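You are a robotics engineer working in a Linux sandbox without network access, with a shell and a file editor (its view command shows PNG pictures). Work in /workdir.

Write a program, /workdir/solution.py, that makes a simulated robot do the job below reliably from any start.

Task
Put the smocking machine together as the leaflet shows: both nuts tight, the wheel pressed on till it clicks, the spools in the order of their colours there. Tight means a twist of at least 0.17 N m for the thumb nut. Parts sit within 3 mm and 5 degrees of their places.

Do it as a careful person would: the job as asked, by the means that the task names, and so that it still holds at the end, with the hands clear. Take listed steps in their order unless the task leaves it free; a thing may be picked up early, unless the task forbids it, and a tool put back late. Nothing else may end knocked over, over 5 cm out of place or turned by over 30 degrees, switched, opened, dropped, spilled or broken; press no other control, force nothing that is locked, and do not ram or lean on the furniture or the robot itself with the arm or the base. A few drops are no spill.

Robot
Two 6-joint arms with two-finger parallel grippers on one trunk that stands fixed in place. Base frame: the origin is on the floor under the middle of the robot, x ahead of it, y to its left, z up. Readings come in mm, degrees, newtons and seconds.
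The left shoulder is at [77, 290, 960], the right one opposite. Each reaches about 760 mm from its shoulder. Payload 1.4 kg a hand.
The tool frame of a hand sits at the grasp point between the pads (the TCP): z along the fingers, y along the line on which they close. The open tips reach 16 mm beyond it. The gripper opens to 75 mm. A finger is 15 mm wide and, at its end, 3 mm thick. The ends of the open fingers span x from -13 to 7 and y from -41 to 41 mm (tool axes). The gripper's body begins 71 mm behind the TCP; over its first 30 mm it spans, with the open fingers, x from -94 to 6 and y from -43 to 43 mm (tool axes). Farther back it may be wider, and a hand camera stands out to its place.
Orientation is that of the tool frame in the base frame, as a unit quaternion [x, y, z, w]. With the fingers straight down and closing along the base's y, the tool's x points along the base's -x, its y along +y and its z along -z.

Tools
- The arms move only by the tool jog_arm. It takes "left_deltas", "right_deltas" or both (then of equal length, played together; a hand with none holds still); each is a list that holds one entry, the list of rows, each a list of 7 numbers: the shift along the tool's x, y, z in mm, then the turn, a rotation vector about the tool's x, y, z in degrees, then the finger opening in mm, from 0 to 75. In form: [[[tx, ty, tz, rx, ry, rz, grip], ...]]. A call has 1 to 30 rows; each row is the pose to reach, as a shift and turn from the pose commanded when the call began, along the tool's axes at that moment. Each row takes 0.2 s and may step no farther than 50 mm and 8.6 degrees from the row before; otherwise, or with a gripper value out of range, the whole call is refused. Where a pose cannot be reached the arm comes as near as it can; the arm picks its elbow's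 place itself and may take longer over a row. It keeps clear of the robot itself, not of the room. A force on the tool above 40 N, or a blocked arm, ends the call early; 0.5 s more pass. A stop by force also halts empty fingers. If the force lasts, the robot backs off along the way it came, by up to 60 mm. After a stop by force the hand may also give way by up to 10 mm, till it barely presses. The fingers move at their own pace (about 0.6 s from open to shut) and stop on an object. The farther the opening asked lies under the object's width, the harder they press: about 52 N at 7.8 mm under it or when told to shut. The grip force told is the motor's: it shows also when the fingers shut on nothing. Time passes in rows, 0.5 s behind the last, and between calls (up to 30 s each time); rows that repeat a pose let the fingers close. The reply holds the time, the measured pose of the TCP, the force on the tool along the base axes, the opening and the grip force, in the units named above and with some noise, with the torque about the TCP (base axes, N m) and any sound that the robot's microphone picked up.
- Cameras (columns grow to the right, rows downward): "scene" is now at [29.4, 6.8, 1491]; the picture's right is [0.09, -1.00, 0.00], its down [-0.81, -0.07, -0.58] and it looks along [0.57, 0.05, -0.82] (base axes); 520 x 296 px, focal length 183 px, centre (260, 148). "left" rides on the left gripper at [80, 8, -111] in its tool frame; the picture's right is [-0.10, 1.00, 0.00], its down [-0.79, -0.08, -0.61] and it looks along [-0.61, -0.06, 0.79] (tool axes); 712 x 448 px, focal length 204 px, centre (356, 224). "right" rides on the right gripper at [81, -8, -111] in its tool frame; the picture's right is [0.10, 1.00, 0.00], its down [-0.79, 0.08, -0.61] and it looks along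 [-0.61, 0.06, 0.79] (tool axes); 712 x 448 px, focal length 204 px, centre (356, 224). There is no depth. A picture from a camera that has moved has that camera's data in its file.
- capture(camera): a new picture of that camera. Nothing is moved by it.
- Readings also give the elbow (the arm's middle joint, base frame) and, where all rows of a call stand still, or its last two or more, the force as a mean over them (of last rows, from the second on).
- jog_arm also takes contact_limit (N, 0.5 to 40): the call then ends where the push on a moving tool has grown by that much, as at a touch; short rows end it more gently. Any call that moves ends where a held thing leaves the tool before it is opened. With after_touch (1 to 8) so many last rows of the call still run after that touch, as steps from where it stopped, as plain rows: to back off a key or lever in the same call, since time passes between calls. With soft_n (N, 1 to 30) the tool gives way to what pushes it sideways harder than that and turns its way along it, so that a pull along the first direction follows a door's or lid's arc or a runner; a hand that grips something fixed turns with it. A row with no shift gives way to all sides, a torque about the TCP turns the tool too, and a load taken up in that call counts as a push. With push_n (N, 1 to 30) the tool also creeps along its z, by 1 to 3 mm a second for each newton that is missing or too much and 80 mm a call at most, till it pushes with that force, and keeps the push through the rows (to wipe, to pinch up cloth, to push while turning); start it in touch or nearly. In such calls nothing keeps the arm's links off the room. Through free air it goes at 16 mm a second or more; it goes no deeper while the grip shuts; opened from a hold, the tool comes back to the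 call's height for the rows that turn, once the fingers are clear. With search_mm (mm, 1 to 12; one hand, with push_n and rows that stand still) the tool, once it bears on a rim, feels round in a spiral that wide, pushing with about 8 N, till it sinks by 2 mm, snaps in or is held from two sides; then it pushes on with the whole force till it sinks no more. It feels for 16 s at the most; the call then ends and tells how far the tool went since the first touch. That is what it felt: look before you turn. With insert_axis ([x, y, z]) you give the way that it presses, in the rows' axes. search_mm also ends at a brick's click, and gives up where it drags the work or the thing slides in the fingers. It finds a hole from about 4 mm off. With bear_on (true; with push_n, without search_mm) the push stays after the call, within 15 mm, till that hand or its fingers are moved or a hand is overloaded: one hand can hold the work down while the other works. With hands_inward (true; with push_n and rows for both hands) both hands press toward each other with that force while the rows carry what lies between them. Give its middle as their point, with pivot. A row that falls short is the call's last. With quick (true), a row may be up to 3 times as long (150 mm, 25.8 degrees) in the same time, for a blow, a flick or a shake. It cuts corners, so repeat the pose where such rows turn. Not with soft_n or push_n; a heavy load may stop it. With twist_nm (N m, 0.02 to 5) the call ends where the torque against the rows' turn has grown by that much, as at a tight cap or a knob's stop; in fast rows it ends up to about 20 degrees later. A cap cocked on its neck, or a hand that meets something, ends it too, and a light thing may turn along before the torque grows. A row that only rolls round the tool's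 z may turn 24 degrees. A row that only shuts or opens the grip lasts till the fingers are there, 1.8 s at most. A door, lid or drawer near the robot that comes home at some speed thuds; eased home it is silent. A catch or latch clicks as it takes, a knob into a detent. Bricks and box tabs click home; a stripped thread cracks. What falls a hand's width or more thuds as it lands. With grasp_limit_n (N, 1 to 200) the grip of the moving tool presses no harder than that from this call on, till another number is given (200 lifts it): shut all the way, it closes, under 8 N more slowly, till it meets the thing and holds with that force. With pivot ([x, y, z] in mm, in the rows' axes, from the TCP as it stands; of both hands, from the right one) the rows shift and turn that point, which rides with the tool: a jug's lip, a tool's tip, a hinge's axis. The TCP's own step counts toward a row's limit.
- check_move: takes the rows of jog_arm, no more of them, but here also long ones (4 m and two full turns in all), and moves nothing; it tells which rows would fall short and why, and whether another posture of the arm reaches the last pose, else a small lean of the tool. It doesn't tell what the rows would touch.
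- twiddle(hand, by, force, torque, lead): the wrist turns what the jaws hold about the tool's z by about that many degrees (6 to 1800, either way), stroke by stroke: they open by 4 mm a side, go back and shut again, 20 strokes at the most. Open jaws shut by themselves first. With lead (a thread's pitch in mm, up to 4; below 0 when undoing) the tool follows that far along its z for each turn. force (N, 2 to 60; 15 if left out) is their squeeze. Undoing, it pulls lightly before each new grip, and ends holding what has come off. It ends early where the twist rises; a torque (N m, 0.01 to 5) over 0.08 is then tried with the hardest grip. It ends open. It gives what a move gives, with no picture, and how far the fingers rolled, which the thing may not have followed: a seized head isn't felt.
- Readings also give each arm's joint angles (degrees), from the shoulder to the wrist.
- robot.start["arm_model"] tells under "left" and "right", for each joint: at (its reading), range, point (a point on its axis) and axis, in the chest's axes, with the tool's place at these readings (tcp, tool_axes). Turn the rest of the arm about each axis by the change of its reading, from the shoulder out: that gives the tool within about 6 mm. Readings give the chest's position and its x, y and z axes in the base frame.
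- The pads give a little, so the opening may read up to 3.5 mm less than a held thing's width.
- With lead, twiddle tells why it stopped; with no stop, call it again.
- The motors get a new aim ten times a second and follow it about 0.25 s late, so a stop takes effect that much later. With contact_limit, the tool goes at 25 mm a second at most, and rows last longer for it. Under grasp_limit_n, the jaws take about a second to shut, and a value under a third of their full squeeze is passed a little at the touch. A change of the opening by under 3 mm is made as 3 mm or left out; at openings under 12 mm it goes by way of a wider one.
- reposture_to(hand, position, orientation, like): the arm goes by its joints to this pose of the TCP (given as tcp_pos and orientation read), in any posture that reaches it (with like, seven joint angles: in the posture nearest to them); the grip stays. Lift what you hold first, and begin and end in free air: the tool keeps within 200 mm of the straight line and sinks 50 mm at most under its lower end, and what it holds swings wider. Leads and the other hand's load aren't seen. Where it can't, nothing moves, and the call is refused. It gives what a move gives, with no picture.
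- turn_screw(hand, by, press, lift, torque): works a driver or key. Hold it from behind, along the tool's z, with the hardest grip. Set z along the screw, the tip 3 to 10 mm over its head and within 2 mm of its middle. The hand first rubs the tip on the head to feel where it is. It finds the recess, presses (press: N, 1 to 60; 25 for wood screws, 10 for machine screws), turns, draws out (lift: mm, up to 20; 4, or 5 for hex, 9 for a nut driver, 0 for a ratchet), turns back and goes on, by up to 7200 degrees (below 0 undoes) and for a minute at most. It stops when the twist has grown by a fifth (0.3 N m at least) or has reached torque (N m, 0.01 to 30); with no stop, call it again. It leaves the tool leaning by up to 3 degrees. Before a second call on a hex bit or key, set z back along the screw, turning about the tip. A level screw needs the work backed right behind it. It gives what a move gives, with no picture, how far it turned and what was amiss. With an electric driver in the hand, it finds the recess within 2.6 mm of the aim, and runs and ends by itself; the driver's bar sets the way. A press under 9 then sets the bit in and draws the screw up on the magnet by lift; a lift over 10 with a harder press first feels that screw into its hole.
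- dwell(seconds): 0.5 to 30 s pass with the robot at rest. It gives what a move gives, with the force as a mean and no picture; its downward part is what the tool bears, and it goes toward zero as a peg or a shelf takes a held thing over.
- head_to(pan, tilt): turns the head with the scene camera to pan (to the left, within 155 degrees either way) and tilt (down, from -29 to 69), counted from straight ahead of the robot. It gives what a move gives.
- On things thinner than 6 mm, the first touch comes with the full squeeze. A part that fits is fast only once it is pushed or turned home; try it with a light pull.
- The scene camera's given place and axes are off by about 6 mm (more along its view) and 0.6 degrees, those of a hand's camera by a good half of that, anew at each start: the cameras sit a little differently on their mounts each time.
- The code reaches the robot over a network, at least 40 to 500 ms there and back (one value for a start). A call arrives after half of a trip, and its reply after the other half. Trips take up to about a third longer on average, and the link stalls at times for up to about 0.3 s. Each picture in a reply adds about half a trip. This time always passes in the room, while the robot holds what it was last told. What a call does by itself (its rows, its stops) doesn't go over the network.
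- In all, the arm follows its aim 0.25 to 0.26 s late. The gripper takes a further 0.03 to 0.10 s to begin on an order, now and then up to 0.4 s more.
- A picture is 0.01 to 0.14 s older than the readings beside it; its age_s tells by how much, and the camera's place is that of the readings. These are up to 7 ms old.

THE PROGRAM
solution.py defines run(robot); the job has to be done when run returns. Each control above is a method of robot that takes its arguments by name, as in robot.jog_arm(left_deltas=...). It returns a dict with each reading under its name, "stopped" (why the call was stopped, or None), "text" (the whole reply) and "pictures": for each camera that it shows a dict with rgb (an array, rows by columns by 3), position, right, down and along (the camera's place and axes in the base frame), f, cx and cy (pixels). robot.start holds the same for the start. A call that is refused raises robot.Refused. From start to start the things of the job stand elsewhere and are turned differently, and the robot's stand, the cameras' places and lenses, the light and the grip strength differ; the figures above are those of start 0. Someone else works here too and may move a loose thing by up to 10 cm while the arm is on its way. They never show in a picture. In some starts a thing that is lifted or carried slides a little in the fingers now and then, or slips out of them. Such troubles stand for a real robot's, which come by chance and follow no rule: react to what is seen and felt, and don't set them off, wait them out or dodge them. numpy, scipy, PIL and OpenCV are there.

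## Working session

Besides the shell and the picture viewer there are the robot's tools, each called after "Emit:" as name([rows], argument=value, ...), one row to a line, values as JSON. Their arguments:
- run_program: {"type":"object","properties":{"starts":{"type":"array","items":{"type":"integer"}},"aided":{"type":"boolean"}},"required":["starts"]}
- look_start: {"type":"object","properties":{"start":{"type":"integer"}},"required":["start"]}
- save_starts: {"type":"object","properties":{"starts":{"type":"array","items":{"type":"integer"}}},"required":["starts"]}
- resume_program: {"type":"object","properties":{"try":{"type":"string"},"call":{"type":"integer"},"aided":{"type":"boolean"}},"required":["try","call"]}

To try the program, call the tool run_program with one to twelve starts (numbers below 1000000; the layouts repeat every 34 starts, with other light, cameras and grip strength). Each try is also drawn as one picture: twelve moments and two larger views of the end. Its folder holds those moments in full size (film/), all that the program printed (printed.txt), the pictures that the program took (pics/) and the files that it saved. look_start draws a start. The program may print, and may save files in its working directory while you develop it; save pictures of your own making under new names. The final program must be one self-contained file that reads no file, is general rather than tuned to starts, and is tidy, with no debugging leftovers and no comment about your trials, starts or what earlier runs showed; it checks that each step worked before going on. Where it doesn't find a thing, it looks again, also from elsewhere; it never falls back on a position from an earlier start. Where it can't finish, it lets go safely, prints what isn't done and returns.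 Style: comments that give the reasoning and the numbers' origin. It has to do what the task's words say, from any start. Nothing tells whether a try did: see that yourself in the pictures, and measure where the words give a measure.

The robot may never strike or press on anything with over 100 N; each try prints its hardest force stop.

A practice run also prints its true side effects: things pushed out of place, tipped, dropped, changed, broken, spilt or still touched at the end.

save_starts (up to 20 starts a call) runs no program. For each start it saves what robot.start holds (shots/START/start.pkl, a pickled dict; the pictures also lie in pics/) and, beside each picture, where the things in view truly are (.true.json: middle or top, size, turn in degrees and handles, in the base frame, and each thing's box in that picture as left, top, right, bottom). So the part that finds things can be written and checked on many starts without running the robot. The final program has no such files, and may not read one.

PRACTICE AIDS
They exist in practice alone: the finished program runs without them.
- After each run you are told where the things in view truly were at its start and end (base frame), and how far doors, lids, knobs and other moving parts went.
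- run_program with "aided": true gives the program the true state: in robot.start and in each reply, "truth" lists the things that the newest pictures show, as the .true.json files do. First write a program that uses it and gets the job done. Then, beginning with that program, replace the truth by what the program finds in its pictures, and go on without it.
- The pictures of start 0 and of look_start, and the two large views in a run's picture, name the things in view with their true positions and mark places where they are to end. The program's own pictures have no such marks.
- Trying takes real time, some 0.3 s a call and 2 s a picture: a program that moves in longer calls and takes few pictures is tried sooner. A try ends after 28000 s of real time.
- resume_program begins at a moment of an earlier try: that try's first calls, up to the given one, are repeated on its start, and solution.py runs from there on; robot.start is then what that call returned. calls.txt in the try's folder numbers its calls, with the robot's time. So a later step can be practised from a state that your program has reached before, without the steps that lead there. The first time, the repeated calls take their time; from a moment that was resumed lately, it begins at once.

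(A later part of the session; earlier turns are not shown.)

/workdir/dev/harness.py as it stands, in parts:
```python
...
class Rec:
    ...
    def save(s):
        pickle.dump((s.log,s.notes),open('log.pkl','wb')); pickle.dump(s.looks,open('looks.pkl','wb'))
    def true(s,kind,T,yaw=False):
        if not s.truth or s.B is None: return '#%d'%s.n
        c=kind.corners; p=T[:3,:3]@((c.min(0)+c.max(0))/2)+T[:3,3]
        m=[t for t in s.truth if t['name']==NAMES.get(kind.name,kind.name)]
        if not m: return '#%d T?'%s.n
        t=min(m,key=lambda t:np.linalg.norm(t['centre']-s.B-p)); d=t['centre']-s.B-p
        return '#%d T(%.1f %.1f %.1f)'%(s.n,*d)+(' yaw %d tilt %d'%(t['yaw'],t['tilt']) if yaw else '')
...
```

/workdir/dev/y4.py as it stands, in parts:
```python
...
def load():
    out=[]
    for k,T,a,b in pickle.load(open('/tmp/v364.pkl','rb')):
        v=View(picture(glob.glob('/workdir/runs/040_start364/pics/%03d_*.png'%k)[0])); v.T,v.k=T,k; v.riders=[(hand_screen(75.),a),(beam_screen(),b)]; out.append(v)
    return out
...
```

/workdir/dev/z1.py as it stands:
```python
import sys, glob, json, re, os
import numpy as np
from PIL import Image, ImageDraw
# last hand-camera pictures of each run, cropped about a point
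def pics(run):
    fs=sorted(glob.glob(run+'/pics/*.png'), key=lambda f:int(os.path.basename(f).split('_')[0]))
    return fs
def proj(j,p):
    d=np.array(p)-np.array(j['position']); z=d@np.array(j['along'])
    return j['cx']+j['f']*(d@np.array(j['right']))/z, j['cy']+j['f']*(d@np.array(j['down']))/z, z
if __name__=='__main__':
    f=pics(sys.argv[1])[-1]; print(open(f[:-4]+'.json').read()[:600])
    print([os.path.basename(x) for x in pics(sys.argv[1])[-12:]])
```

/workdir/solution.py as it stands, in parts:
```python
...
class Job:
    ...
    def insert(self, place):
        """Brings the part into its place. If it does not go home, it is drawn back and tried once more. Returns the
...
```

Emit:
run_program(starts=[388,389,390,391,392,393,394,395,396,397,398,399])

```text
start 388: the program ran to its end; ended at 1982 s after 806 calls; force stops 0; side effects: none; picture: runs/045_start388/film.png
truly, at the start (base frame, mm): slotted cheek middle [560.0, 235.0, 793.0], turned -90.0 degrees; bearing block middle [438.0, 384.0, 747.0], turned -137.0 degrees; top strap middle [348.0, -113.0, 753.0], turned -99.0 degrees; slotted cheek middle [560.0, 165.0, 793.0], turned -90.0 degrees; bearing block middle [486.0, 292.0, 756.0], turned -76.0 degrees; top strap middle [564.0, 95.0, 753.0], turned -20.0 degrees; drive roller middle [510.0, -310.0, 767.0], turned 180.0 degrees; top roller middle [580.0, -300.0, 767.0], turned 180.0 degrees; gathering spool middle [419.0, 145.0, 764.0], turned 140.0 degrees; gathering spool middle [422.0, 338.0, 764.0], turned -126.0 degrees; gathering spool middle [466.0, 155.0, 764.0], turned -156.0 degrees; gathering spool middle [414.0, 254.0, 764.0], turned 93.0 degrees; gathering spool middle [520.0, 405.0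, 755.0], turned 150.0 degrees; thumb nut middle [448.0, -187.0, 756.0], turned -159.0 degrees; thumb nut middle [343.0, 1.0, 756.0], turned 171.0 degrees; hand wheel middle [386.0, -370.0, 773.0], turned 180.0 degrees
truly, at the end (base frame, mm): slotted cheek middle [536.0, 34.0, 795.0], turned -90.0 degrees; bearing block middle [536.0, 34.0, 800.0], turned -90.0 degrees; top strap middle [535.0, -136.0, 824.0], turned -90.0 degrees; slotted cheek middle [535.0, -136.0, 795.0], turned -90.0 degrees; bearing block middle [535.0, -136.0, 800.0], turned -90.0 degrees; top strap middle [536.0, 34.0, 824.0], turned 90.0 degrees; drive roller middle [536.0, -61.0, 787.0], turned 0.0 degrees; top roller middle [536.0, -51.0, 813.0], turned 179.0 degrees; gathering spool middle [464.0, 30.0, 780.0], turned 9.0 degrees; gathering spool middle [464.0, -11.0, 780.0], turned -106.0 degrees; gathering spool middle [464.0, -50.0, 780.0], turned -159.0 degrees; gathering spool middle [463.0, -90.0, 780.0], turned 122.0 degrees; gathering spool middle [464.0, -130.0, 780.0], turned 99.0 degrees; thumb nut middle [552.0, -136.0, 836.0], turned 168.0 degrees; thumb nut middle [553.0, 34.0, 836.0], turned 168.0 degrees; hand wheel middle [535.0, -161.0, 787.0], turned 179.0 degrees
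fitted: right cheek
fitted: left cheek
fitted: drive roller
fitted: right bearing block
fitted: left bearing block
fitted: top roller
fitted: right top strap
left top strap: the top strap is not where it was
fitted: left top strap
fitted: right thumb nut
fitted: left thumb nut
fitted: hand wheel
fitted: spool 1 from the left
fitted: spool 2 from the left
fitted: spool 3 from the left
fitted: spool 4 from the left
fitted: spool 5 from the left
the machine is put together

start 389: the program ran to its end; ended at 2339 s after 951 calls; force stops 0; side effects: none; picture: runs/045_start389/film.png
truly, at the start (base frame, mm): slotted cheek middle [560.0, 235.0, 793.0], turned -90.0 degrees; bearing block middle [540.0, 345.0, 756.0], turned 33.0 degrees; top strap middle [351.0, -56.0, 753.0], turned -28.0 degrees; slotted cheek middle [560.0, 165.0, 793.0], turned -90.0 degrees; bearing block middle [373.0, 286.0, 756.0], turned -125.0 degrees; top strap middle [430.0, 136.0, 753.0], turned 86.0 degrees; drive roller middle [510.0, -310.0, 767.0], turned 180.0 degrees; top roller middle [580.0, -300.0, 767.0], turned 180.0 degrees; gathering spool middle [532.0, 78.0, 764.0], turned 101.0 degrees; gathering spool middle [567.0, 284.0, 764.0], turned 108.0 degrees; gathering spool middle [458.0, 89.0, 764.0], turned -128.0 degrees; gathering spool middle [493.0, 366.0, 755.0], turned -123.0 degrees; gathering spool middle [453.0, 285.0, 764.0], turned 27.0 degrees; thumb nut middle [446.0, -195.0, 756.0], turned -66.0 degrees; thumb nut middle [670.0, -280.0, 747.0], turned -128.0 degrees; hand wheel middle [387.0, -370.0, 773.0], turned 180.0 degrees
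truly, at the end (base frame, mm): slotted cheek middle [537.0, 34.0, 795.0], turned -90.0 degrees; bearing block middle [537.0, 34.0, 800.0], turned 90.0 degrees; top strap middle [537.0, -135.0, 824.0], turned -90.0 degrees; slotted cheek middle [536.0, -136.0, 795.0], turned -90.0 degrees; bearing block middle [536.0, -136.0, 800.0], turned 90.0 degrees; top strap middle [536.0, 34.0, 824.0], turned 90.0 degrees; drive roller middle [537.0, -60.0, 787.0], turned 0.0 degrees; top roller middle [537.0, -51.0, 813.0], turned 180.0 degrees; gathering spool middle [464.0, 30.0, 780.0], turned 85.0 degrees; gathering spool middle [464.0, -10.0, 780.0], turned 98.0 degrees; gathering spool middle [463.0, -50.0, 780.0], turned 135.0 degrees; gathering spool middle [464.0, -90.0, 780.0], turned 97.0 degrees; gathering spool middle [464.0, -130.0, 780.0], turned -73.0 degrees; thumb nut middle [553.0, -136.0, 836.0], turned -108.0 degrees; thumb nut middle [553.0, 34.0, 836.0], turned 91.0 degrees; hand wheel middle [536.0, -160.0, 787.0], turned 180.0 degrees
fitted: right cheek
fitted: left cheek
fitted: drive roller
right bearing block: the fingers did not get hold of the bearing block
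fitted: right bearing block
fitted: left bearing block
fitted: top roller
fitted: right top strap
fitted: left top strap
fitted: right thumb nut
fitted: left thumb nut
fitted: hand wheel
fitted: spool 1 from the left
fitted: spool 2 from the left
fitted: spool 3 from the left
fitted: spool 4 from the left
fitted: spool 5 from the left
the machine is put together

start 390: the program ran to its end; ended at 2088 s after 838 calls; force stops 0; side effects: none; picture: runs/045_start390/film.png
truly, at the start (base frame, mm): slotted cheek middle [460.0, 285.0, 793.0], turned -90.0 degrees; bearing block middle [426.0, 355.0, 756.0], turned 123.0 degrees; top strap middle [240.0, 327.0, 753.0], turned 38.0 degrees; slotted cheek middle [460.0, 215.0, 793.0], turned -90.0 degrees; bearing block middle [301.0, 251.0, 756.0], turned 156.0 degrees; top strap middle [360.0, 160.0, 753.0], turned -90.0 degrees; drive roller middle [410.0, -260.0, 767.0], turned 180.0 degrees; top roller middle [480.0, -250.0, 767.0], turned 180.0 degrees; gathering spool middle [280.0, 200.0, 764.0], turned -90.0 degrees; gathering spool middle [398.0, 477.0, 755.0], turned 59.0 degrees; gathering spool middle [280.0, 150.0, 764.0], turned -90.0 degrees; gathering spool middle [337.0, 481.0, 755.0], turned -145.0 degrees; gathering spool middle [364.0, 326.0, 764.0], turned -93.0 degrees; thumb nut middle [331.0, -168.0, 756.0], turned -169.0 degrees; thumb nut middle [360.0, -369.0, 756.0], turned 31.0 degrees; hand wheel middle [287.0, -320.0, 773.0], turned 180.0 degrees
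truly, at the end (base frame, mm): slotted cheek middle [436.0, 84.0, 795.0], turned -90.0 degrees; bearing block middle [436.0, 85.0, 800.0], turned 90.0 degrees; top strap middle [436.0, 84.0, 824.0], turned 90.0 degrees; slotted cheek middle [435.0, -85.0, 795.0], turned -90.0 degrees; bearing block middle [436.0, -86.0, 800.0], turned 90.0 degrees; top strap middle [436.0, -85.0, 824.0], turned -90.0 degrees; drive roller middle [436.0, -11.0, 787.0], turned 173.0 degrees; top roller middle [435.0, -1.0, 813.0], turned 0.0 degrees; gathering spool middle [364.0, 80.0, 780.0], turned 71.0 degrees; gathering spool middle [364.0, 41.0, 780.0], turned -130.0 degrees; gathering spool middle [363.0, 1.0, 780.0], turned 88.0 degrees; gathering spool middle [363.0, -39.0, 780.0], turned -6.0 degrees; gathering spool middle [363.0, -79.0, 780.0], turned 176.0 degrees; thumb nut middle [452.0, -85.0, 836.0], turned -111.0 degrees; thumb nut middle [452.0, 84.0, 836.0], turned -12.0 degrees; hand wheel middle [436.0, -112.0, 787.0], turned 180.0 degrees
fitted: right cheek
fitted: left cheek
fitted: drive roller
fitted: right bearing block
fitted: left bearing block
fitted: top roller
fitted: right top strap
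fitted: left top strap
fitted: right thumb nut
left thumb nut: the thumb nut is not where it was
fitted: left thumb nut
fitted: hand wheel
fitted: spool 1 from the left
fitted: spool 2 from the left
fitted: spool 3 from the left
fitted: spool 4 from the left
fitted: spool 5 from the left
the machine is put together

start 391: the program ran to its end; ended at 2132 s after 849 calls; force stops 0; side effects: none; picture: runs/045_start391/film.png
truly, at the start (base frame, mm): slotted cheek middle [460.0, 335.0, 793.0], turned -90.0 degrees; bearing block middle [318.0, 442.0, 756.0], turned -176.0 degrees; top strap middle [527.0, 403.0, 753.0], turned 56.0 degrees; slotted cheek middle [460.0, 265.0, 793.0], turned -90.0 degrees; bearing block middle [326.0, 342.0, 756.0], turned 100.0 degrees; top strap middle [361.0, 248.0, 753.0], turned -135.0 degrees; drive roller middle [410.0, -210.0, 767.0], turned 180.0 degrees; top roller middle [480.0, -200.0, 767.0], turned 180.0 degrees; gathering spool middle [445.0, 214.0, 764.0], turned 23.0 degrees; gathering spool middle [453.0, 421.0, 764.0], turned 100.0 degrees; gathering spool middle [390.0, 194.0, 764.0], turned 175.0 degrees; gathering spool middle [392.0, 507.0, 755.0], turned -110.0 degrees; gathering spool middle [253.0, 416.0, 764.0], turned 167.0 degrees; thumb nut middle [337.0, -151.0, 756.0], turned -50.0 degrees; thumb nut middle [197.0, 154.0, 747.0], turned -53.0 degrees; hand wheel middle [286.0, -270.0, 773.0], turned 180.0 degrees
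truly, at the end (base frame, mm): slotted cheek middle [435.0, 135.0, 795.0], turned -90.0 degrees; bearing block middle [435.0, 135.0, 800.0], turned 90.0 degrees; top strap middle [435.0, 134.0, 824.0], turned 90.0 degrees; slotted cheek middle [435.0, -35.0, 795.0], turned -90.0 degrees; bearing block middle [435.0, -35.0, 800.0], turned -90.0 degrees; top strap middle [434.0, -35.0, 824.0], turned -90.0 degrees; drive roller middle [435.0, 40.0, 787.0], turned 179.0 degrees; top roller middle [435.0, 50.0, 813.0], turned 0.0 degrees; gathering spool middle [363.0, 131.0, 780.0], turned -167.0 degrees; gathering spool middle [363.0, 90.0, 780.0], turned 0.0 degrees; gathering spool middle [363.0, 51.0, 780.0], turned -26.0 degrees; gathering spool middle [363.0, 11.0, 780.0], turned 60.0 degrees; gathering spool middle [363.0, -29.0, 780.0], turned 67.0 degrees; thumb nut middle [451.0, -35.0, 836.0], turned -64.0 degrees; thumb nut middle [452.0, 135.0, 836.0], turned 39.0 degrees; hand wheel middle [435.0, -61.0, 787.0], turned 180.0 degrees
fitted: right cheek
fitted: left cheek
fitted: drive roller
right bearing block: the bearing block jams
right bearing block: the bearing block jams
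fitted: right bearing block
fitted: left bearing block
fitted: top roller
fitted: right top strap
fitted: left top strap
fitted: right thumb nut
fitted: left thumb nut
fitted: hand wheel
fitted: spool 1 from the left
fitted: spool 2 from the left
fitted: spool 3 from the left
fitted: spool 4 from the left
fitted: spool 5 from the left
the machine is put together

start 392: the program ran to its end; ended at 2157 s after 865 calls; force stops 0; side effects: none; picture: runs/045_start392/film.png
truly, at the start (base frame, mm): slotted cheek middle [510.0, 185.0, 793.0], turned -90.0 degrees; bearing block middle [501.0, 243.0, 756.0], turned -100.0 degrees; top strap middle [286.0, 30.0, 753.0], turned -139.0 degrees; slotted cheek middle [510.0, 115.0, 793.0], turned -90.0 degrees; bearing block middle [460.0, 309.0, 751.0], turned -36.0 degrees; top strap middle [430.0, 108.0, 753.0], turned -45.0 degrees; drive roller middle [460.0, -360.0, 767.0], turned 180.0 degrees; top roller middle [530.0, -350.0, 767.0], turned 180.0 degrees; gathering spool middle [347.0, 48.0, 764.0], turned 85.0 degrees; gathering spool middle [379.0, 229.0, 764.0], turned 103.0 degrees; gathering spool middle [489.0, 60.0, 764.0], turned -69.0 degrees; gathering spool middle [370.0, 182.0, 764.0], turned 115.0 degrees; gathering spool middle [412.0, 283.0, 764.0], turned 57.0 degrees; thumb nut middle [351.0, -211.0, 756.0], turned 96.0 degrees; thumb nut middle [323.0, -513.0, 752.0], turned -4.0 degrees; hand wheel middle [336.0, -420.0, 773.0], turned 180.0 degrees
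truly, at the end (base frame, mm): slotted cheek middle [485.0, -15.0, 795.0], turned -90.0 degrees; bearing block middle [484.0, -186.0, 800.0], turned -90.0 degrees; top strap middle [484.0, -185.0, 824.0], turned 90.0 degrees; slotted cheek middle [484.0, -185.0, 795.0], turned -90.0 degrees; bearing block middle [485.0, -16.0, 800.0], turned -90.0 degrees; top strap middle [485.0, -16.0, 824.0], turned -90.0 degrees; drive roller middle [484.0, -111.0, 787.0], turned 179.0 degrees; top roller middle [485.0, -100.0, 813.0], turned 180.0 degrees; gathering spool middle [413.0, -20.0, 780.0], turned 163.0 degrees; gathering spool middle [412.0, -59.0, 780.0], turned -17.0 degrees; gathering spool middle [412.0, -100.0, 780.0], turned -29.0 degrees; gathering spool middle [413.0, -139.0, 780.0], turned 165.0 degrees; gathering spool middle [412.0, -180.0, 780.0], turned -83.0 degrees; thumb nut middle [501.0, -185.0, 836.0], turned 117.0 degrees; thumb nut middle [502.0, -16.0, 836.0], turned 81.0 degrees; hand wheel middle [484.0, -211.0, 787.0], turned 180.0 degrees
fitted: right cheek
fitted: left cheek
fitted: drive roller
fitted: right bearing block
left bearing block: the bearing block is not where it was
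fitted: left bearing block
fitted: top roller
fitted: right top strap
fitted: left top strap
fitted: right thumb nut
fitted: left thumb nut
fitted: hand wheel
fitted: spool 1 from the left
fitted: spool 2 from the left
fitted: spool 3 from the left
fitted: spool 4 from the left
fitted: spool 5 from the left
the machine is put together

start 393: the program ran to its end; ended at 2070 s after 794 calls; force stops 0; side effects: none; picture: runs/045_start393/film.png
truly, at the start (base frame, mm): slotted cheek middle [510.0, 135.0, 793.0], turned -90.0 degrees; bearing block middle [376.0, 164.0, 756.0], turned -6.0 degrees; top strap middle [288.0, 162.0, 753.0], turned -37.0 degrees; slotted cheek middle [510.0, 65.0, 793.0], turned -90.0 degrees; bearing block middle [433.0, 214.0, 756.0], turned -114.0 degrees; top strap middle [446.0, 16.0, 753.0], turned -15.0 degrees; drive roller middle [460.0, -410.0, 767.0], turned 180.0 degrees; top roller middle [530.0, -400.0, 767.0], turned 180.0 degrees; gathering spool middle [515.0, -7.0, 764.0], turned 110.0 degrees; gathering spool middle [354.0, 248.0, 764.0], turned -139.0 degrees; gathering spool middle [344.0, -230.0, 764.0], turned 25.0 degrees; gathering spool middle [478.0, 186.0, 764.0], turned -164.0 degrees; gathering spool middle [434.0, 132.0, 764.0], turned 146.0 degrees; thumb nut middle [344.0, -290.0, 756.0], turned 151.0 degrees; thumb nut middle [345.0, -563.0, 752.0], turned -1.0 degrees; hand wheel middle [336.0, -470.0, 773.0], turned 180.0 degrees
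truly, at the end (base frame, mm): slotted cheek middle [485.0, -65.0, 795.0], turned -90.0 degrees; bearing block middle [485.0, -236.0, 800.0], turned -90.0 degrees; top strap middle [486.0, -66.0, 824.0], turned -91.0 degrees; slotted cheek middle [485.0, -235.0, 795.0], turned -90.0 degrees; bearing block middle [485.0, -66.0, 800.0], turned -90.0 degrees; top strap middle [484.0, -235.0, 824.0], turned -90.0 degrees; drive roller middle [485.0, -160.0, 787.0], turned 179.0 degrees; top roller middle [485.0, -151.0, 813.0], turned 179.0 degrees; gathering spool middle [414.0, -70.0, 780.0], turned -14.0 degrees; gathering spool middle [413.0, -110.0, 780.0], turned -99.0 degrees; gathering spool middle [413.0, -149.0, 780.0], turned -96.0 degrees; gathering spool middle [413.0, -189.0, 780.0], turned -127.0 degrees; gathering spool middle [412.0, -229.0, 780.0], turned 26.0 degrees; thumb nut middle [501.0, -236.0, 836.0], turned 10.0 degrees; thumb nut middle [502.0, -66.0, 836.0], turned -1.0 degrees; hand wheel middle [484.0, -261.0, 787.0], turned 180.0 degrees
fitted: right cheek
fitted: left cheek
fitted: drive roller
fitted: right bearing block
fitted: left bearing block
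fitted: top roller
fitted: right top strap
fitted: left top strap
fitted: right thumb nut
fitted: left thumb nut
fitted: hand wheel
fitted: spool 1 from the left
fitted: spool 2 from the left
fitted: spool 3 from the left
fitted: spool 4 from the left
fitted: spool 5 from the left
the machine is put together

start 394: the program ran to its end; ended at 2060 s after 869 calls; force stops 0; side effects: none; picture: runs/045_start394/film.png
truly, at the start (base frame, mm): slotted cheek middle [610.0, 285.0, 793.0], turned -90.0 degrees; bearing block middle [431.0, 393.0, 756.0], turned -137.0 degrees; top strap middle [417.0, -70.0, 753.0], turned 20.0 degrees; slotted cheek middle [610.0, 215.0, 793.0], turned -90.0 degrees; bearing block middle [547.0, 334.0, 756.0], turned -105.0 degrees; top strap middle [545.0, 206.0, 753.0], turned 121.0 degrees; drive roller middle [560.0, -260.0, 767.0], turned 180.0 degrees; top roller middle [630.0, -250.0, 767.0], turned 180.0 degrees; gathering spool middle [455.0, 163.0, 764.0], turned 145.0 degrees; gathering spool middle [535.0, 397.0, 764.0], turned 120.0 degrees; gathering spool middle [602.0, 133.0, 764.0], turned 81.0 degrees; gathering spool middle [438.0, 328.0, 764.0], turned 143.0 degrees; gathering spool middle [550.0, 268.0, 764.0], turned 140.0 degrees; thumb nut middle [472.0, -135.0, 756.0], turned -62.0 degrees; thumb nut middle [477.0, -233.0, 756.0], turned -172.0 degrees; hand wheel middle [436.0, -320.0, 773.0], turned 180.0 degrees
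truly, at the end (base frame, mm): slotted cheek middle [586.0, 86.0, 795.0], turned -90.0 degrees; bearing block middle [586.0, 86.0, 800.0], turned -90.0 degrees; top strap middle [585.0, -84.0, 824.0], turned -90.0 degrees; slotted cheek middle [585.0, -84.0, 795.0], turned -90.0 degrees; bearing block middle [585.0, -84.0, 800.0], turned -90.0 degrees; top strap middle [585.0, 85.0, 824.0], turned 90.0 degrees; drive roller middle [585.0, -8.0, 787.0], turned 0.0 degrees; top roller middle [585.0, 1.0, 813.0], turned 180.0 degrees; gathering spool middle [513.0, 81.0, 780.0], turned -175.0 degrees; gathering spool middle [513.0, 41.0, 780.0], turned 161.0 degrees; gathering spool middle [514.0, 1.0, 780.0], turned 73.0 degrees; gathering spool middle [513.0, -39.0, 780.0], turned 6.0 degrees; gathering spool middle [513.0, -79.0, 780.0], turned 150.0 degrees; thumb nut middle [601.0, -85.0, 836.0], turned -83.0 degrees; thumb nut middle [602.0, 85.0, 836.0], turned 160.0 degrees; hand wheel middle [584.0, -109.0, 787.0], turned 0.0 degrees
fitted: right cheek
fitted: left cheek
fitted: drive roller
fitted: right bearing block
fitted: left bearing block
fitted: top roller
fitted: right top strap
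fitted: left top strap
fitted: right thumb nut
fitted: left thumb nut
fitted: hand wheel
spool 1 from the left: things have moved about the spool
fitted: spool 1 from the left
fitted: spool 2 from the left
fitted: spool 3 from the left
fitted: spool 4 from the left
fitted: spool 5 from the left
the machine is put together

start 395: the program ran to its end; ended at 3160 s after 1199 calls; force stops 0; side effects: none; picture: runs/045_start395/film.png
truly, at the start (base frame, mm): slotted cheek middle [610.0, 135.0, 793.0], turned -90.0 degrees; bearing block middle [472.0, 200.0, 756.0], turned 50.0 degrees; top strap middle [351.0, 100.0, 747.0], turned 11.0 degrees; slotted cheek middle [610.0, 65.0, 793.0], turned -90.0 degrees; bearing block middle [401.0, 216.0, 756.0], turned 18.0 degrees; top strap middle [525.0, -12.0, 753.0], turned -6.0 degrees; drive roller middle [560.0, -410.0, 767.0], turned 180.0 degrees; top roller middle [630.0, -400.0, 767.0], turned 180.0 degrees; gathering spool middle [620.0, 14.0, 764.0], turned 96.0 degrees; gathering spool middle [553.0, 292.0, 755.0], turned 32.0 degrees; gathering spool middle [430.0, 0.0, 764.0], turned -90.0 degrees; gathering spool middle [580.0, 210.0, 764.0], turned -110.0 degrees; gathering spool middle [542.0, 341.0, 755.0], turned -122.0 degrees; thumb nut middle [506.0, -359.0, 756.0], turned -169.0 degrees; thumb nut middle [512.0, -563.0, 752.0], turned -177.0 degrees; hand wheel middle [436.0, -470.0, 773.0], turned 180.0 degrees
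truly, at the end (base frame, mm): slotted cheek middle [586.0, -64.0, 795.0], turned -90.0 degrees; top strap middle [586.0, -65.0, 824.0], turned -90.0 degrees; slotted cheek middle [585.0, -234.0, 795.0], turned -90.0 degrees; bearing block middle [586.0, -64.0, 800.0], turned 90.0 degrees; top strap middle [585.0, -235.0, 824.0], turned -90.0 degrees; drive roller middle [585.0, -159.0, 787.0], turned 180.0 degrees; top roller middle [586.0, -150.0, 813.0], turned 0.0 degrees; gathering spool middle [514.0, -69.0, 780.0], turned 55.0 degrees; gathering spool middle [514.0, -109.0, 780.0], turned -38.0 degrees; gathering spool middle [513.0, -149.0, 780.0], turned -130.0 degrees; gathering spool middle [514.0, -189.0, 780.0], turned -91.0 degrees; gathering spool middle [513.0, -230.0, 780.0], turned 129.0 degrees; thumb nut middle [601.0, -234.0, 836.0], turned 162.0 degrees; thumb nut middle [602.0, -64.0, 836.0], turned -87.0 degrees; hand wheel middle [585.0, -260.0, 787.0], turned 0.0 degrees; smocking parts board middle [530.0, -150.0, 753.0], turned -90.0 degrees
fitted: right cheek
fitted: left cheek
fitted: drive roller
fitted: right bearing block
fitted: left bearing block
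fitted: top roller
fitted: right top strap
left top strap: the top strap has slid too far in the fingers
left top strap: the top strap has slid too far in the fingers
left top strap: the top strap has slid too far in the fingers
left top strap: the top strap has slid too far in the fingers
left top strap: the left hand does not get to its place
left top strap: the left top strap does not sit right
left top strap: the fingers did not get hold of the top strap
left top strap: things have moved about the spool
fitted: left top strap
fitted: right thumb nut
fitted: left thumb nut
fitted: hand wheel
fitted: spool 1 from the left
fitted: spool 2 from the left
fitted: spool 3 from the left
fitted: spool 4 from the left
fitted: spool 5 from the left
the machine is put together

start 396: the program ran to its end; ended at 2072 s after 848 calls; force stops 0; side effects: none; picture: runs/045_start396/film.png
truly, at the start (base frame, mm): slotted cheek middle [510.0, 285.0, 793.0], turned -90.0 degrees; bearing block middle [322.0, 391.0, 756.0], turned 163.0 degrees; top strap middle [315.0, 126.0, 753.0], turned -3.0 degrees; slotted cheek middle [510.0, 215.0, 793.0], turned -90.0 degrees; bearing block middle [406.0, 465.0, 747.0], turned -120.0 degrees; top strap middle [330.0, -77.0, 753.0], turned -8.0 degrees; drive roller middle [460.0, -260.0, 767.0], turned 180.0 degrees; top roller middle [530.0, -250.0, 767.0], turned 180.0 degrees; gathering spool middle [330.0, 200.0, 764.0], turned -90.0 degrees; gathering spool middle [515.0, 383.0, 764.0], turned -25.0 degrees; gathering spool middle [456.0, 150.0, 764.0], turned 117.0 degrees; gathering spool middle [419.0, 391.0, 764.0], turned 15.0 degrees; gathering spool middle [518.0, 333.0, 764.0], turned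 66.0 degrees; thumb nut middle [381.0, -189.0, 756.0], turned 58.0 degrees; thumb nut middle [289.0, -61.0, 756.0], turned -172.0 degrees; hand wheel middle [336.0, -320.0, 773.0], turned 180.0 degrees
truly, at the end (base frame, mm): slotted cheek middle [485.0, 85.0, 795.0], turned -90.0 degrees; bearing block middle [484.0, -86.0, 800.0], turned 90.0 degrees; top strap middle [485.0, 85.0, 824.0], turned 90.0 degrees; slotted cheek middle [484.0, -85.0, 795.0], turned -90.0 degrees; bearing block middle [485.0, 85.0, 800.0], turned -90.0 degrees; top strap middle [484.0, -85.0, 824.0], turned -90.0 degrees; drive roller middle [485.0, -10.0, 787.0], turned 179.0 degrees; top roller middle [485.0, -1.0, 813.0], turned 179.0 degrees; gathering spool middle [413.0, 81.0, 780.0], turned -153.0 degrees; gathering spool middle [414.0, 40.0, 780.0], turned -133.0 degrees; gathering spool middle [414.0, 0.0, 780.0], turned -70.0 degrees; gathering spool middle [412.0, -39.0, 780.0], turned -124.0 degrees; gathering spool middle [412.0, -80.0, 780.0], turned -64.0 degrees; thumb nut middle [501.0, -85.0, 836.0], turned 27.0 degrees; thumb nut middle [502.0, 85.0, 836.0], turned -141.0 degrees; hand wheel middle [484.0, -110.0, 787.0], turned 179.0 degrees
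fitted: right cheek
fitted: left cheek
drive roller: stopped in row 8 (right hand): the held thing left the tool; the commanded pose is now the measured one
fitted: drive roller
fitted: right bearing block
fitted: left bearing block
fitted: top roller
fitted: right top strap
fitted: left top strap
fitted: right thumb nut
fitted: left thumb nut
fitted: hand wheel
fitted: spool 1 from the left
fitted: spool 2 from the left
fitted: spool 3 from the left
fitted: spool 4 from the left
fitted: spool 5 from the left
the machine is put together

start 397: the program ran to its end; ended at 2511 s after 998 calls; force stops 0; side effects: none; picture: runs/045_start397/film.png
truly, at the start (base frame, mm): slotted cheek middle [610.0, 285.0, 793.0], turned -90.0 degrees; bearing block middle [548.0, 353.0, 756.0], turned 64.0 degrees; top strap middle [375.0, 387.0, 753.0], turned 105.0 degrees; slotted cheek middle [610.0, 215.0, 793.0], turned -90.0 degrees; bearing block middle [473.0, 288.0, 756.0], turned -110.0 degrees; top strap middle [504.0, 173.0, 753.0], turned -91.0 degrees; drive roller middle [560.0, -260.0, 767.0], turned 180.0 degrees; top roller middle [630.0, -250.0, 767.0], turned 180.0 degrees; gathering spool middle [587.0, 146.0, 764.0], turned -40.0 degrees; gathering spool middle [492.0, 331.0, 764.0], turned 128.0 degrees; gathering spool middle [449.0, 162.0, 764.0], turned 21.0 degrees; gathering spool middle [458.0, 425.0, 751.0], turned 179.0 degrees; gathering spool middle [505.0, 422.0, 751.0], turned 0.0 degrees; thumb nut middle [506.0, -194.0, 756.0], turned 151.0 degrees; thumb nut middle [407.0, -381.0, 756.0], turned -20.0 degrees; hand wheel middle [437.0, -320.0, 773.0], turned 180.0 degrees
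truly, at the end (base frame, mm): slotted cheek middle [586.0, 85.0, 795.0], turned -90.0 degrees; bearing block middle [586.0, 86.0, 800.0], turned 90.0 degrees; top strap middle [587.0, 85.0, 824.0], turned 90.0 degrees; slotted cheek middle [586.0, -85.0, 795.0], turned -90.0 degrees; bearing block middle [586.0, -85.0, 800.0], turned -90.0 degrees; top strap middle [586.0, -85.0, 824.0], turned -89.0 degrees; drive roller middle [586.0, -10.0, 787.0], turned 0.0 degrees; top roller middle [587.0, 1.0, 813.0], turned -180.0 degrees; gathering spool middle [515.0, 81.0, 780.0], turned -98.0 degrees; gathering spool middle [514.0, 41.0, 780.0], turned 7.0 degrees; gathering spool middle [515.0, 0.0, 780.0], turned -64.0 degrees; gathering spool middle [514.0, -39.0, 780.0], turned 51.0 degrees; gathering spool middle [513.0, -80.0, 780.0], turned -93.0 degrees; thumb nut middle [603.0, -85.0, 836.0], turned 145.0 degrees; thumb nut middle [603.0, 85.0, 836.0], turned -12.0 degrees; hand wheel middle [586.0, -110.0, 787.0], turned 0.0 degrees
fitted: right cheek
fitted: left cheek
fitted: drive roller
fitted: right bearing block
fitted: left bearing block
fitted: top roller
fitted: right top strap
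fitted: left top strap
fitted: right thumb nut
fitted: left thumb nut
fitted: hand wheel
fitted: spool 1 from the left
fitted: spool 2 from the left
fitted: spool 3 from the left
fitted: spool 4 from the left
fitted: spool 5 from the left
spool 5 from the left: the part for the spool 5 from the left is missing
fitted: spool 5 from the left
the machine is put together

start 398: the program ran to its end; ended at 2069 s after 834 calls; force stops 0; side effects: none; picture: runs/045_start398/film.png
truly, at the start (base frame, mm): slotted cheek middle [560.0, 335.0, 793.0], turned -90.0 degrees; bearing block middle [436.0, 545.0, 747.0], turned 152.0 degrees; slotted cheek middle [560.0, 265.0, 793.0], turned -90.0 degrees; bearing block middle [413.0, 344.0, 756.0], turned 139.0 degrees; top strap middle [483.0, 197.0, 753.0], turned 36.0 degrees; drive roller middle [510.0, -210.0, 767.0], turned 180.0 degrees; top roller middle [580.0, -200.0, 767.0], turned 180.0 degrees; gathering spool middle [578.0, 193.0, 764.0], turned 133.0 degrees; gathering spool middle [430.0, 430.0, 764.0], turned 140.0 degrees; gathering spool middle [409.0, 244.0, 764.0], turned 104.0 degrees; gathering spool middle [522.0, 530.0, 755.0], turned -123.0 degrees; gathering spool middle [530.0, 437.0, 764.0], turned -179.0 degrees; thumb nut middle [377.0, -64.0, 756.0], turned 127.0 degrees; thumb nut middle [324.0, -243.0, 756.0], turned 119.0 degrees; hand wheel middle [387.0, -270.0, 773.0], turned 180.0 degrees; smocking parts board middle [480.0, 50.0, 753.0], turned -90.0 degrees
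truly, at the end (base frame, mm): slotted cheek middle [536.0, 135.0, 795.0], turned -90.0 degrees; bearing block middle [536.0, 136.0, 800.0], turned 90.0 degrees; top strap middle [536.0, 135.0, 824.0], turned -90.0 degrees; slotted cheek middle [536.0, -35.0, 795.0], turned -90.0 degrees; bearing block middle [536.0, -34.0, 800.0], turned 90.0 degrees; top strap middle [536.0, -35.0, 824.0], turned 90.0 degrees; drive roller middle [536.0, 40.0, 787.0], turned 0.0 degrees; top roller middle [536.0, 51.0, 813.0], turned 0.0 degrees; gathering spool middle [464.0, 131.0, 780.0], turned 102.0 degrees; gathering spool middle [464.0, 90.0, 780.0], turned -64.0 degrees; gathering spool middle [464.0, 51.0, 780.0], turned -46.0 degrees; gathering spool middle [464.0, 11.0, 780.0], turned 125.0 degrees; gathering spool middle [463.0, -29.0, 780.0], turned 69.0 degrees; thumb nut middle [552.0, -35.0, 836.0], turned 91.0 degrees; thumb nut middle [552.0, 135.0, 836.0], turned 155.0 degrees; hand wheel middle [536.0, -61.0, 787.0], turned -180.0 degrees
fitted: right cheek
fitted: left cheek
fitted: drive roller
fitted: right bearing block
fitted: left bearing block
fitted: top roller
fitted: right top strap
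fitted: left top strap
fitted: right thumb nut
fitted: left thumb nut
fitted: hand wheel
fitted: spool 1 from the left
spool 2 from the left: the spool is not where it was
fitted: spool 2 from the left
fitted: spool 3 from the left
fitted: spool 4 from the left
fitted: spool 5 from the left
the machine is put together

start 399: the simulator could not run this start; take another
```

```bash
cd /workdir; export OMP_NUM_THREADS=1; cmp solution.py old/solution_045.py && cmp solution.py runs/045_start398/solution.py && echo "solution.py = tested build"; ls -d runs/045*; cat > dev/z7.py <<'E'
"""contact sheet: of each run's last pictures, the one that shows the whole spool row and the right end best"""
import sys, glob, json, os
import numpy as np
from PIL import Image, ImageDraw
sys.path.insert(0,'dev')
from z1 import pics, proj
def origin(s):
    for f in glob.glob(f'shots/{s%34}/pics/*.true.json'):
        for t in json.load(open(f))['things']:
            if t['name'].startswith('top roller'): return t['centre'][0]-70,t['centre'][1]+250
rows=[]
for d in sorted(glob.glob(f'runs/{sys.argv[1]}_start*')):
    s=int(d.split('start')[1])
    if not os.path.isdir(d+'/pics') or len(pics(d))<20: continue
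    bx,by=origin(s); row=[]
    for side in ('left','right'):
        f=[f for f in pics(d) if side in os.path.basename(f)][-1]
        j=json.load(open(f[:-4]+'.json')); u,v,z=proj(j,(bx-15,by-5,790)); r=160*j['f']/z
        im=Image.open(f).convert('RGB').crop((int(u-r),int(v-.7*r),int(u+r),int(v+.7*r))).resize((400,280),Image.LANCZOS).rotate(180)
        ImageDraw.Draw(im).text((4,4),f'{s} {os.path.basename(f)}',fill=(255,255,0)); row.append(im)
    rows+=row
for n in range(0,len(rows),12):
    W=Image.new('RGB',(1600,840))
    for i,t in enumerate(rows[n:n+12]): W.paste(t,(i%4*400,i//4*280))
    W.save(f'/tmp/ends{n//12}.png')
E
python dev/z7.py 045
```

```text
solution.py = tested build
runs/045_start388
runs/045_start389
runs/045_start390
runs/045_start391
runs/045_start392
runs/045_start393
runs/045_start394
runs/045_start395
runs/045_start396
runs/045_start397
runs/045_start398
runs/045_start399
```

View /tmp/ends0.png

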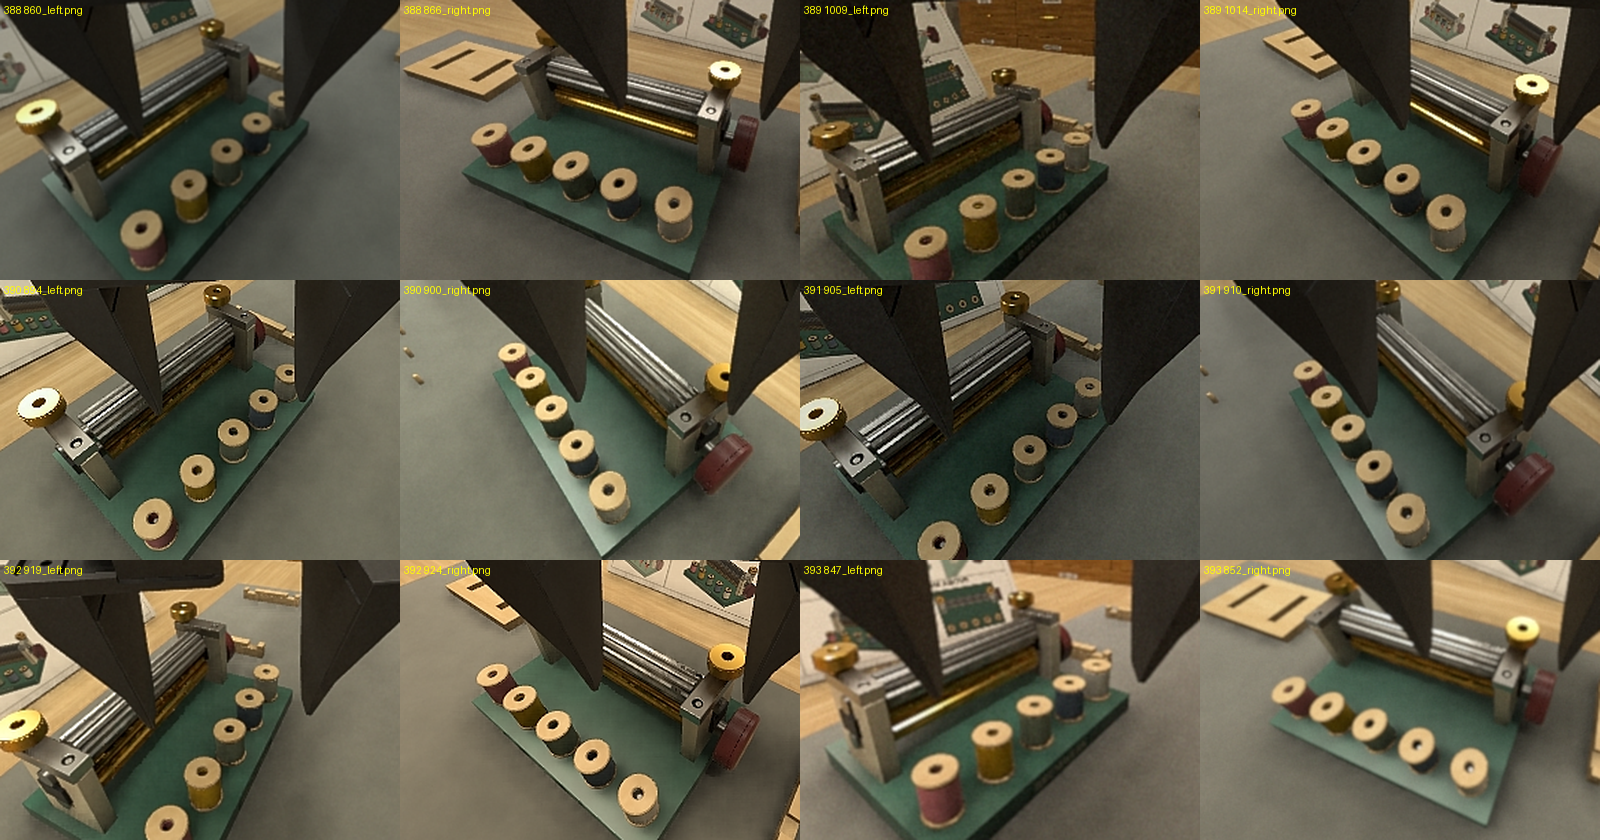

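View /tmp/ends1.png

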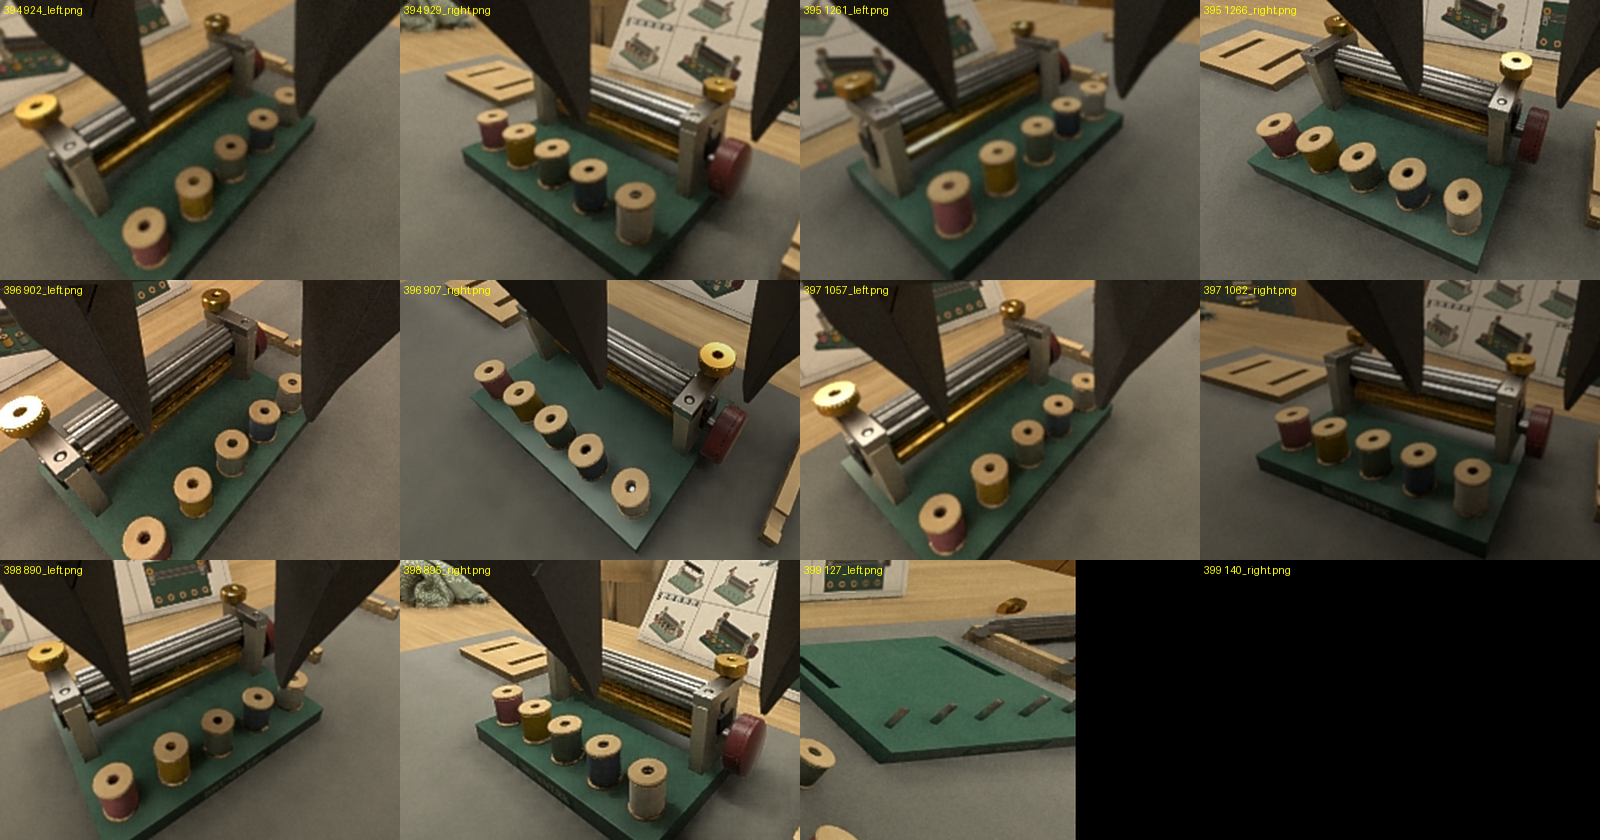

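```bash
cd /workdir; export OMP_NUM_THREADS=1; ls runs/045_start399; echo "-- printed"; cat runs/045_start399/printed.txt 2>/dev/null; echo "-- calls"; tail -n 4 runs/045_start399/calls.txt 2>/dev/null; python dev/z5.py runs/045_start395 "(585,-240,800)" 1190 1270 40 260; echo; grep -n "0\.23\|0\.17" solution.py; grep -niE "trial|start [0-9]|batch|debug|open\(|pickle" solution.py; tail -n 16 solution.py
```

```text
pics
printed.txt
solution.py
-- printed
right cheek: stopped in row 8 (left hand): the held thing left the tool; the commanded pose is now the measured one
-- calls
13

1232:STIFFNESS = np.array([5.0, 5.0, 5.4, 0.68, 0.18, 0.175])
2225:TIGHT = 0.23  # N m: a third more than the task's 0.17, for the torque is only reckoned from the motors
818:    batches = np.array_split(Rotation.from_rotvec(turns, degrees=True).as_matrix(), len(turns) // 200 + 1)
819:    scores = np.concatenate([view.match((points[some] - eye) @ R + eye, tangents[some] @ R, weights[some], 3) for R in batches])
                print("while leaving:", trouble)


def run(robot):
    job, amiss = Job(robot), []
    try:
        for _ in range(3):
            job.assemble()
            amiss = job.check()
            if all(place.done for place in job.places):
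                break
    except (Trouble, robot.Refused) as trouble:
        print("giving up:", trouble)
    job.leave()
    undone = [place.name for place in job.places if place in amiss or not place.done]
    print("not done: " + ", ".join(undone) if undone else "the machine is put together")
```

View /tmp/spot.png

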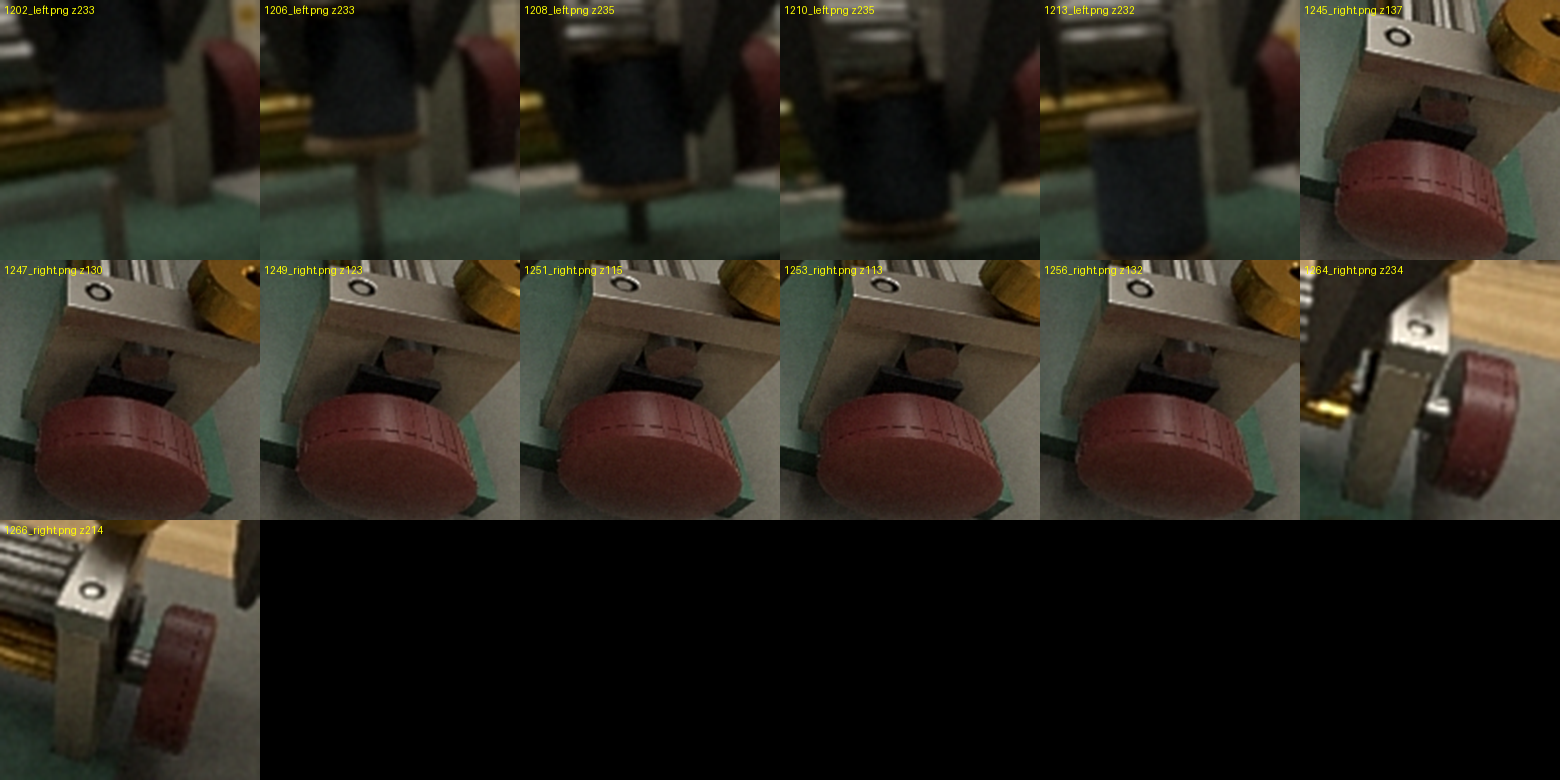

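```bash
cd /workdir; export OMP_NUM_THREADS=1; ls -l --time-style=+%T runs/045_start399/pics/*.png | awk '{print $6,$7}' | sed 's/runs.*\///' | sort -k2 -n | tail -22 | tr '\n' ';'; echo; ls -l --time-style=+%T runs/045_start39[6-9]/printed.txt | awk '{print $6,$7}'; python - <<'E'
import sys,os
sys.path.insert(0,'dev')
from z1 import pics
from PIL import Image, ImageDraw
fs=[f for f in pics('runs/045_start399') if 'scene' not in f][-20:]
W=Image.new('RGB',(1600,4*202))
for i,f in enumerate(fs):
    im=Image.open(f).convert('RGB').resize((320,202),Image.LANCZOS).rotate(180); ImageDraw.Draw(im).text((4,4),os.path.basename(f),fill=(255,255,0)); W.paste(im,(i%5*320,i//5*202))
W.save('/tmp/spot.png')
E
```

```text
00:00:00 089_left.png;00:00:00 091_left.png;00:00:00 093_left.png;00:00:00 096_left.png;00:00:00 098_left.png;00:00:00 100_left.png;00:00:00 102_left.png;00:00:00 105_left.png;00:00:00 107_left.png;00:00:00 110_right.png;00:00:00 113_right.png;00:00:00 115_right.png;00:00:00 117_right.png;00:00:00 121_left.png;00:00:00 123_left.png;00:00:00 125_left.png;00:00:00 127_left.png;00:00:00 131_right.png;00:00:00 133_right.png;00:00:00 135_right.png;00:00:00 138_right.png;00:00:00 140_right.png;
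23:26:11 runs/045_start396/printed.txt
23:31:40 runs/045_start397/printed.txt
23:28:48 runs/045_start398/printed.txt
22:25:16 runs/045_start399/printed.txt
```

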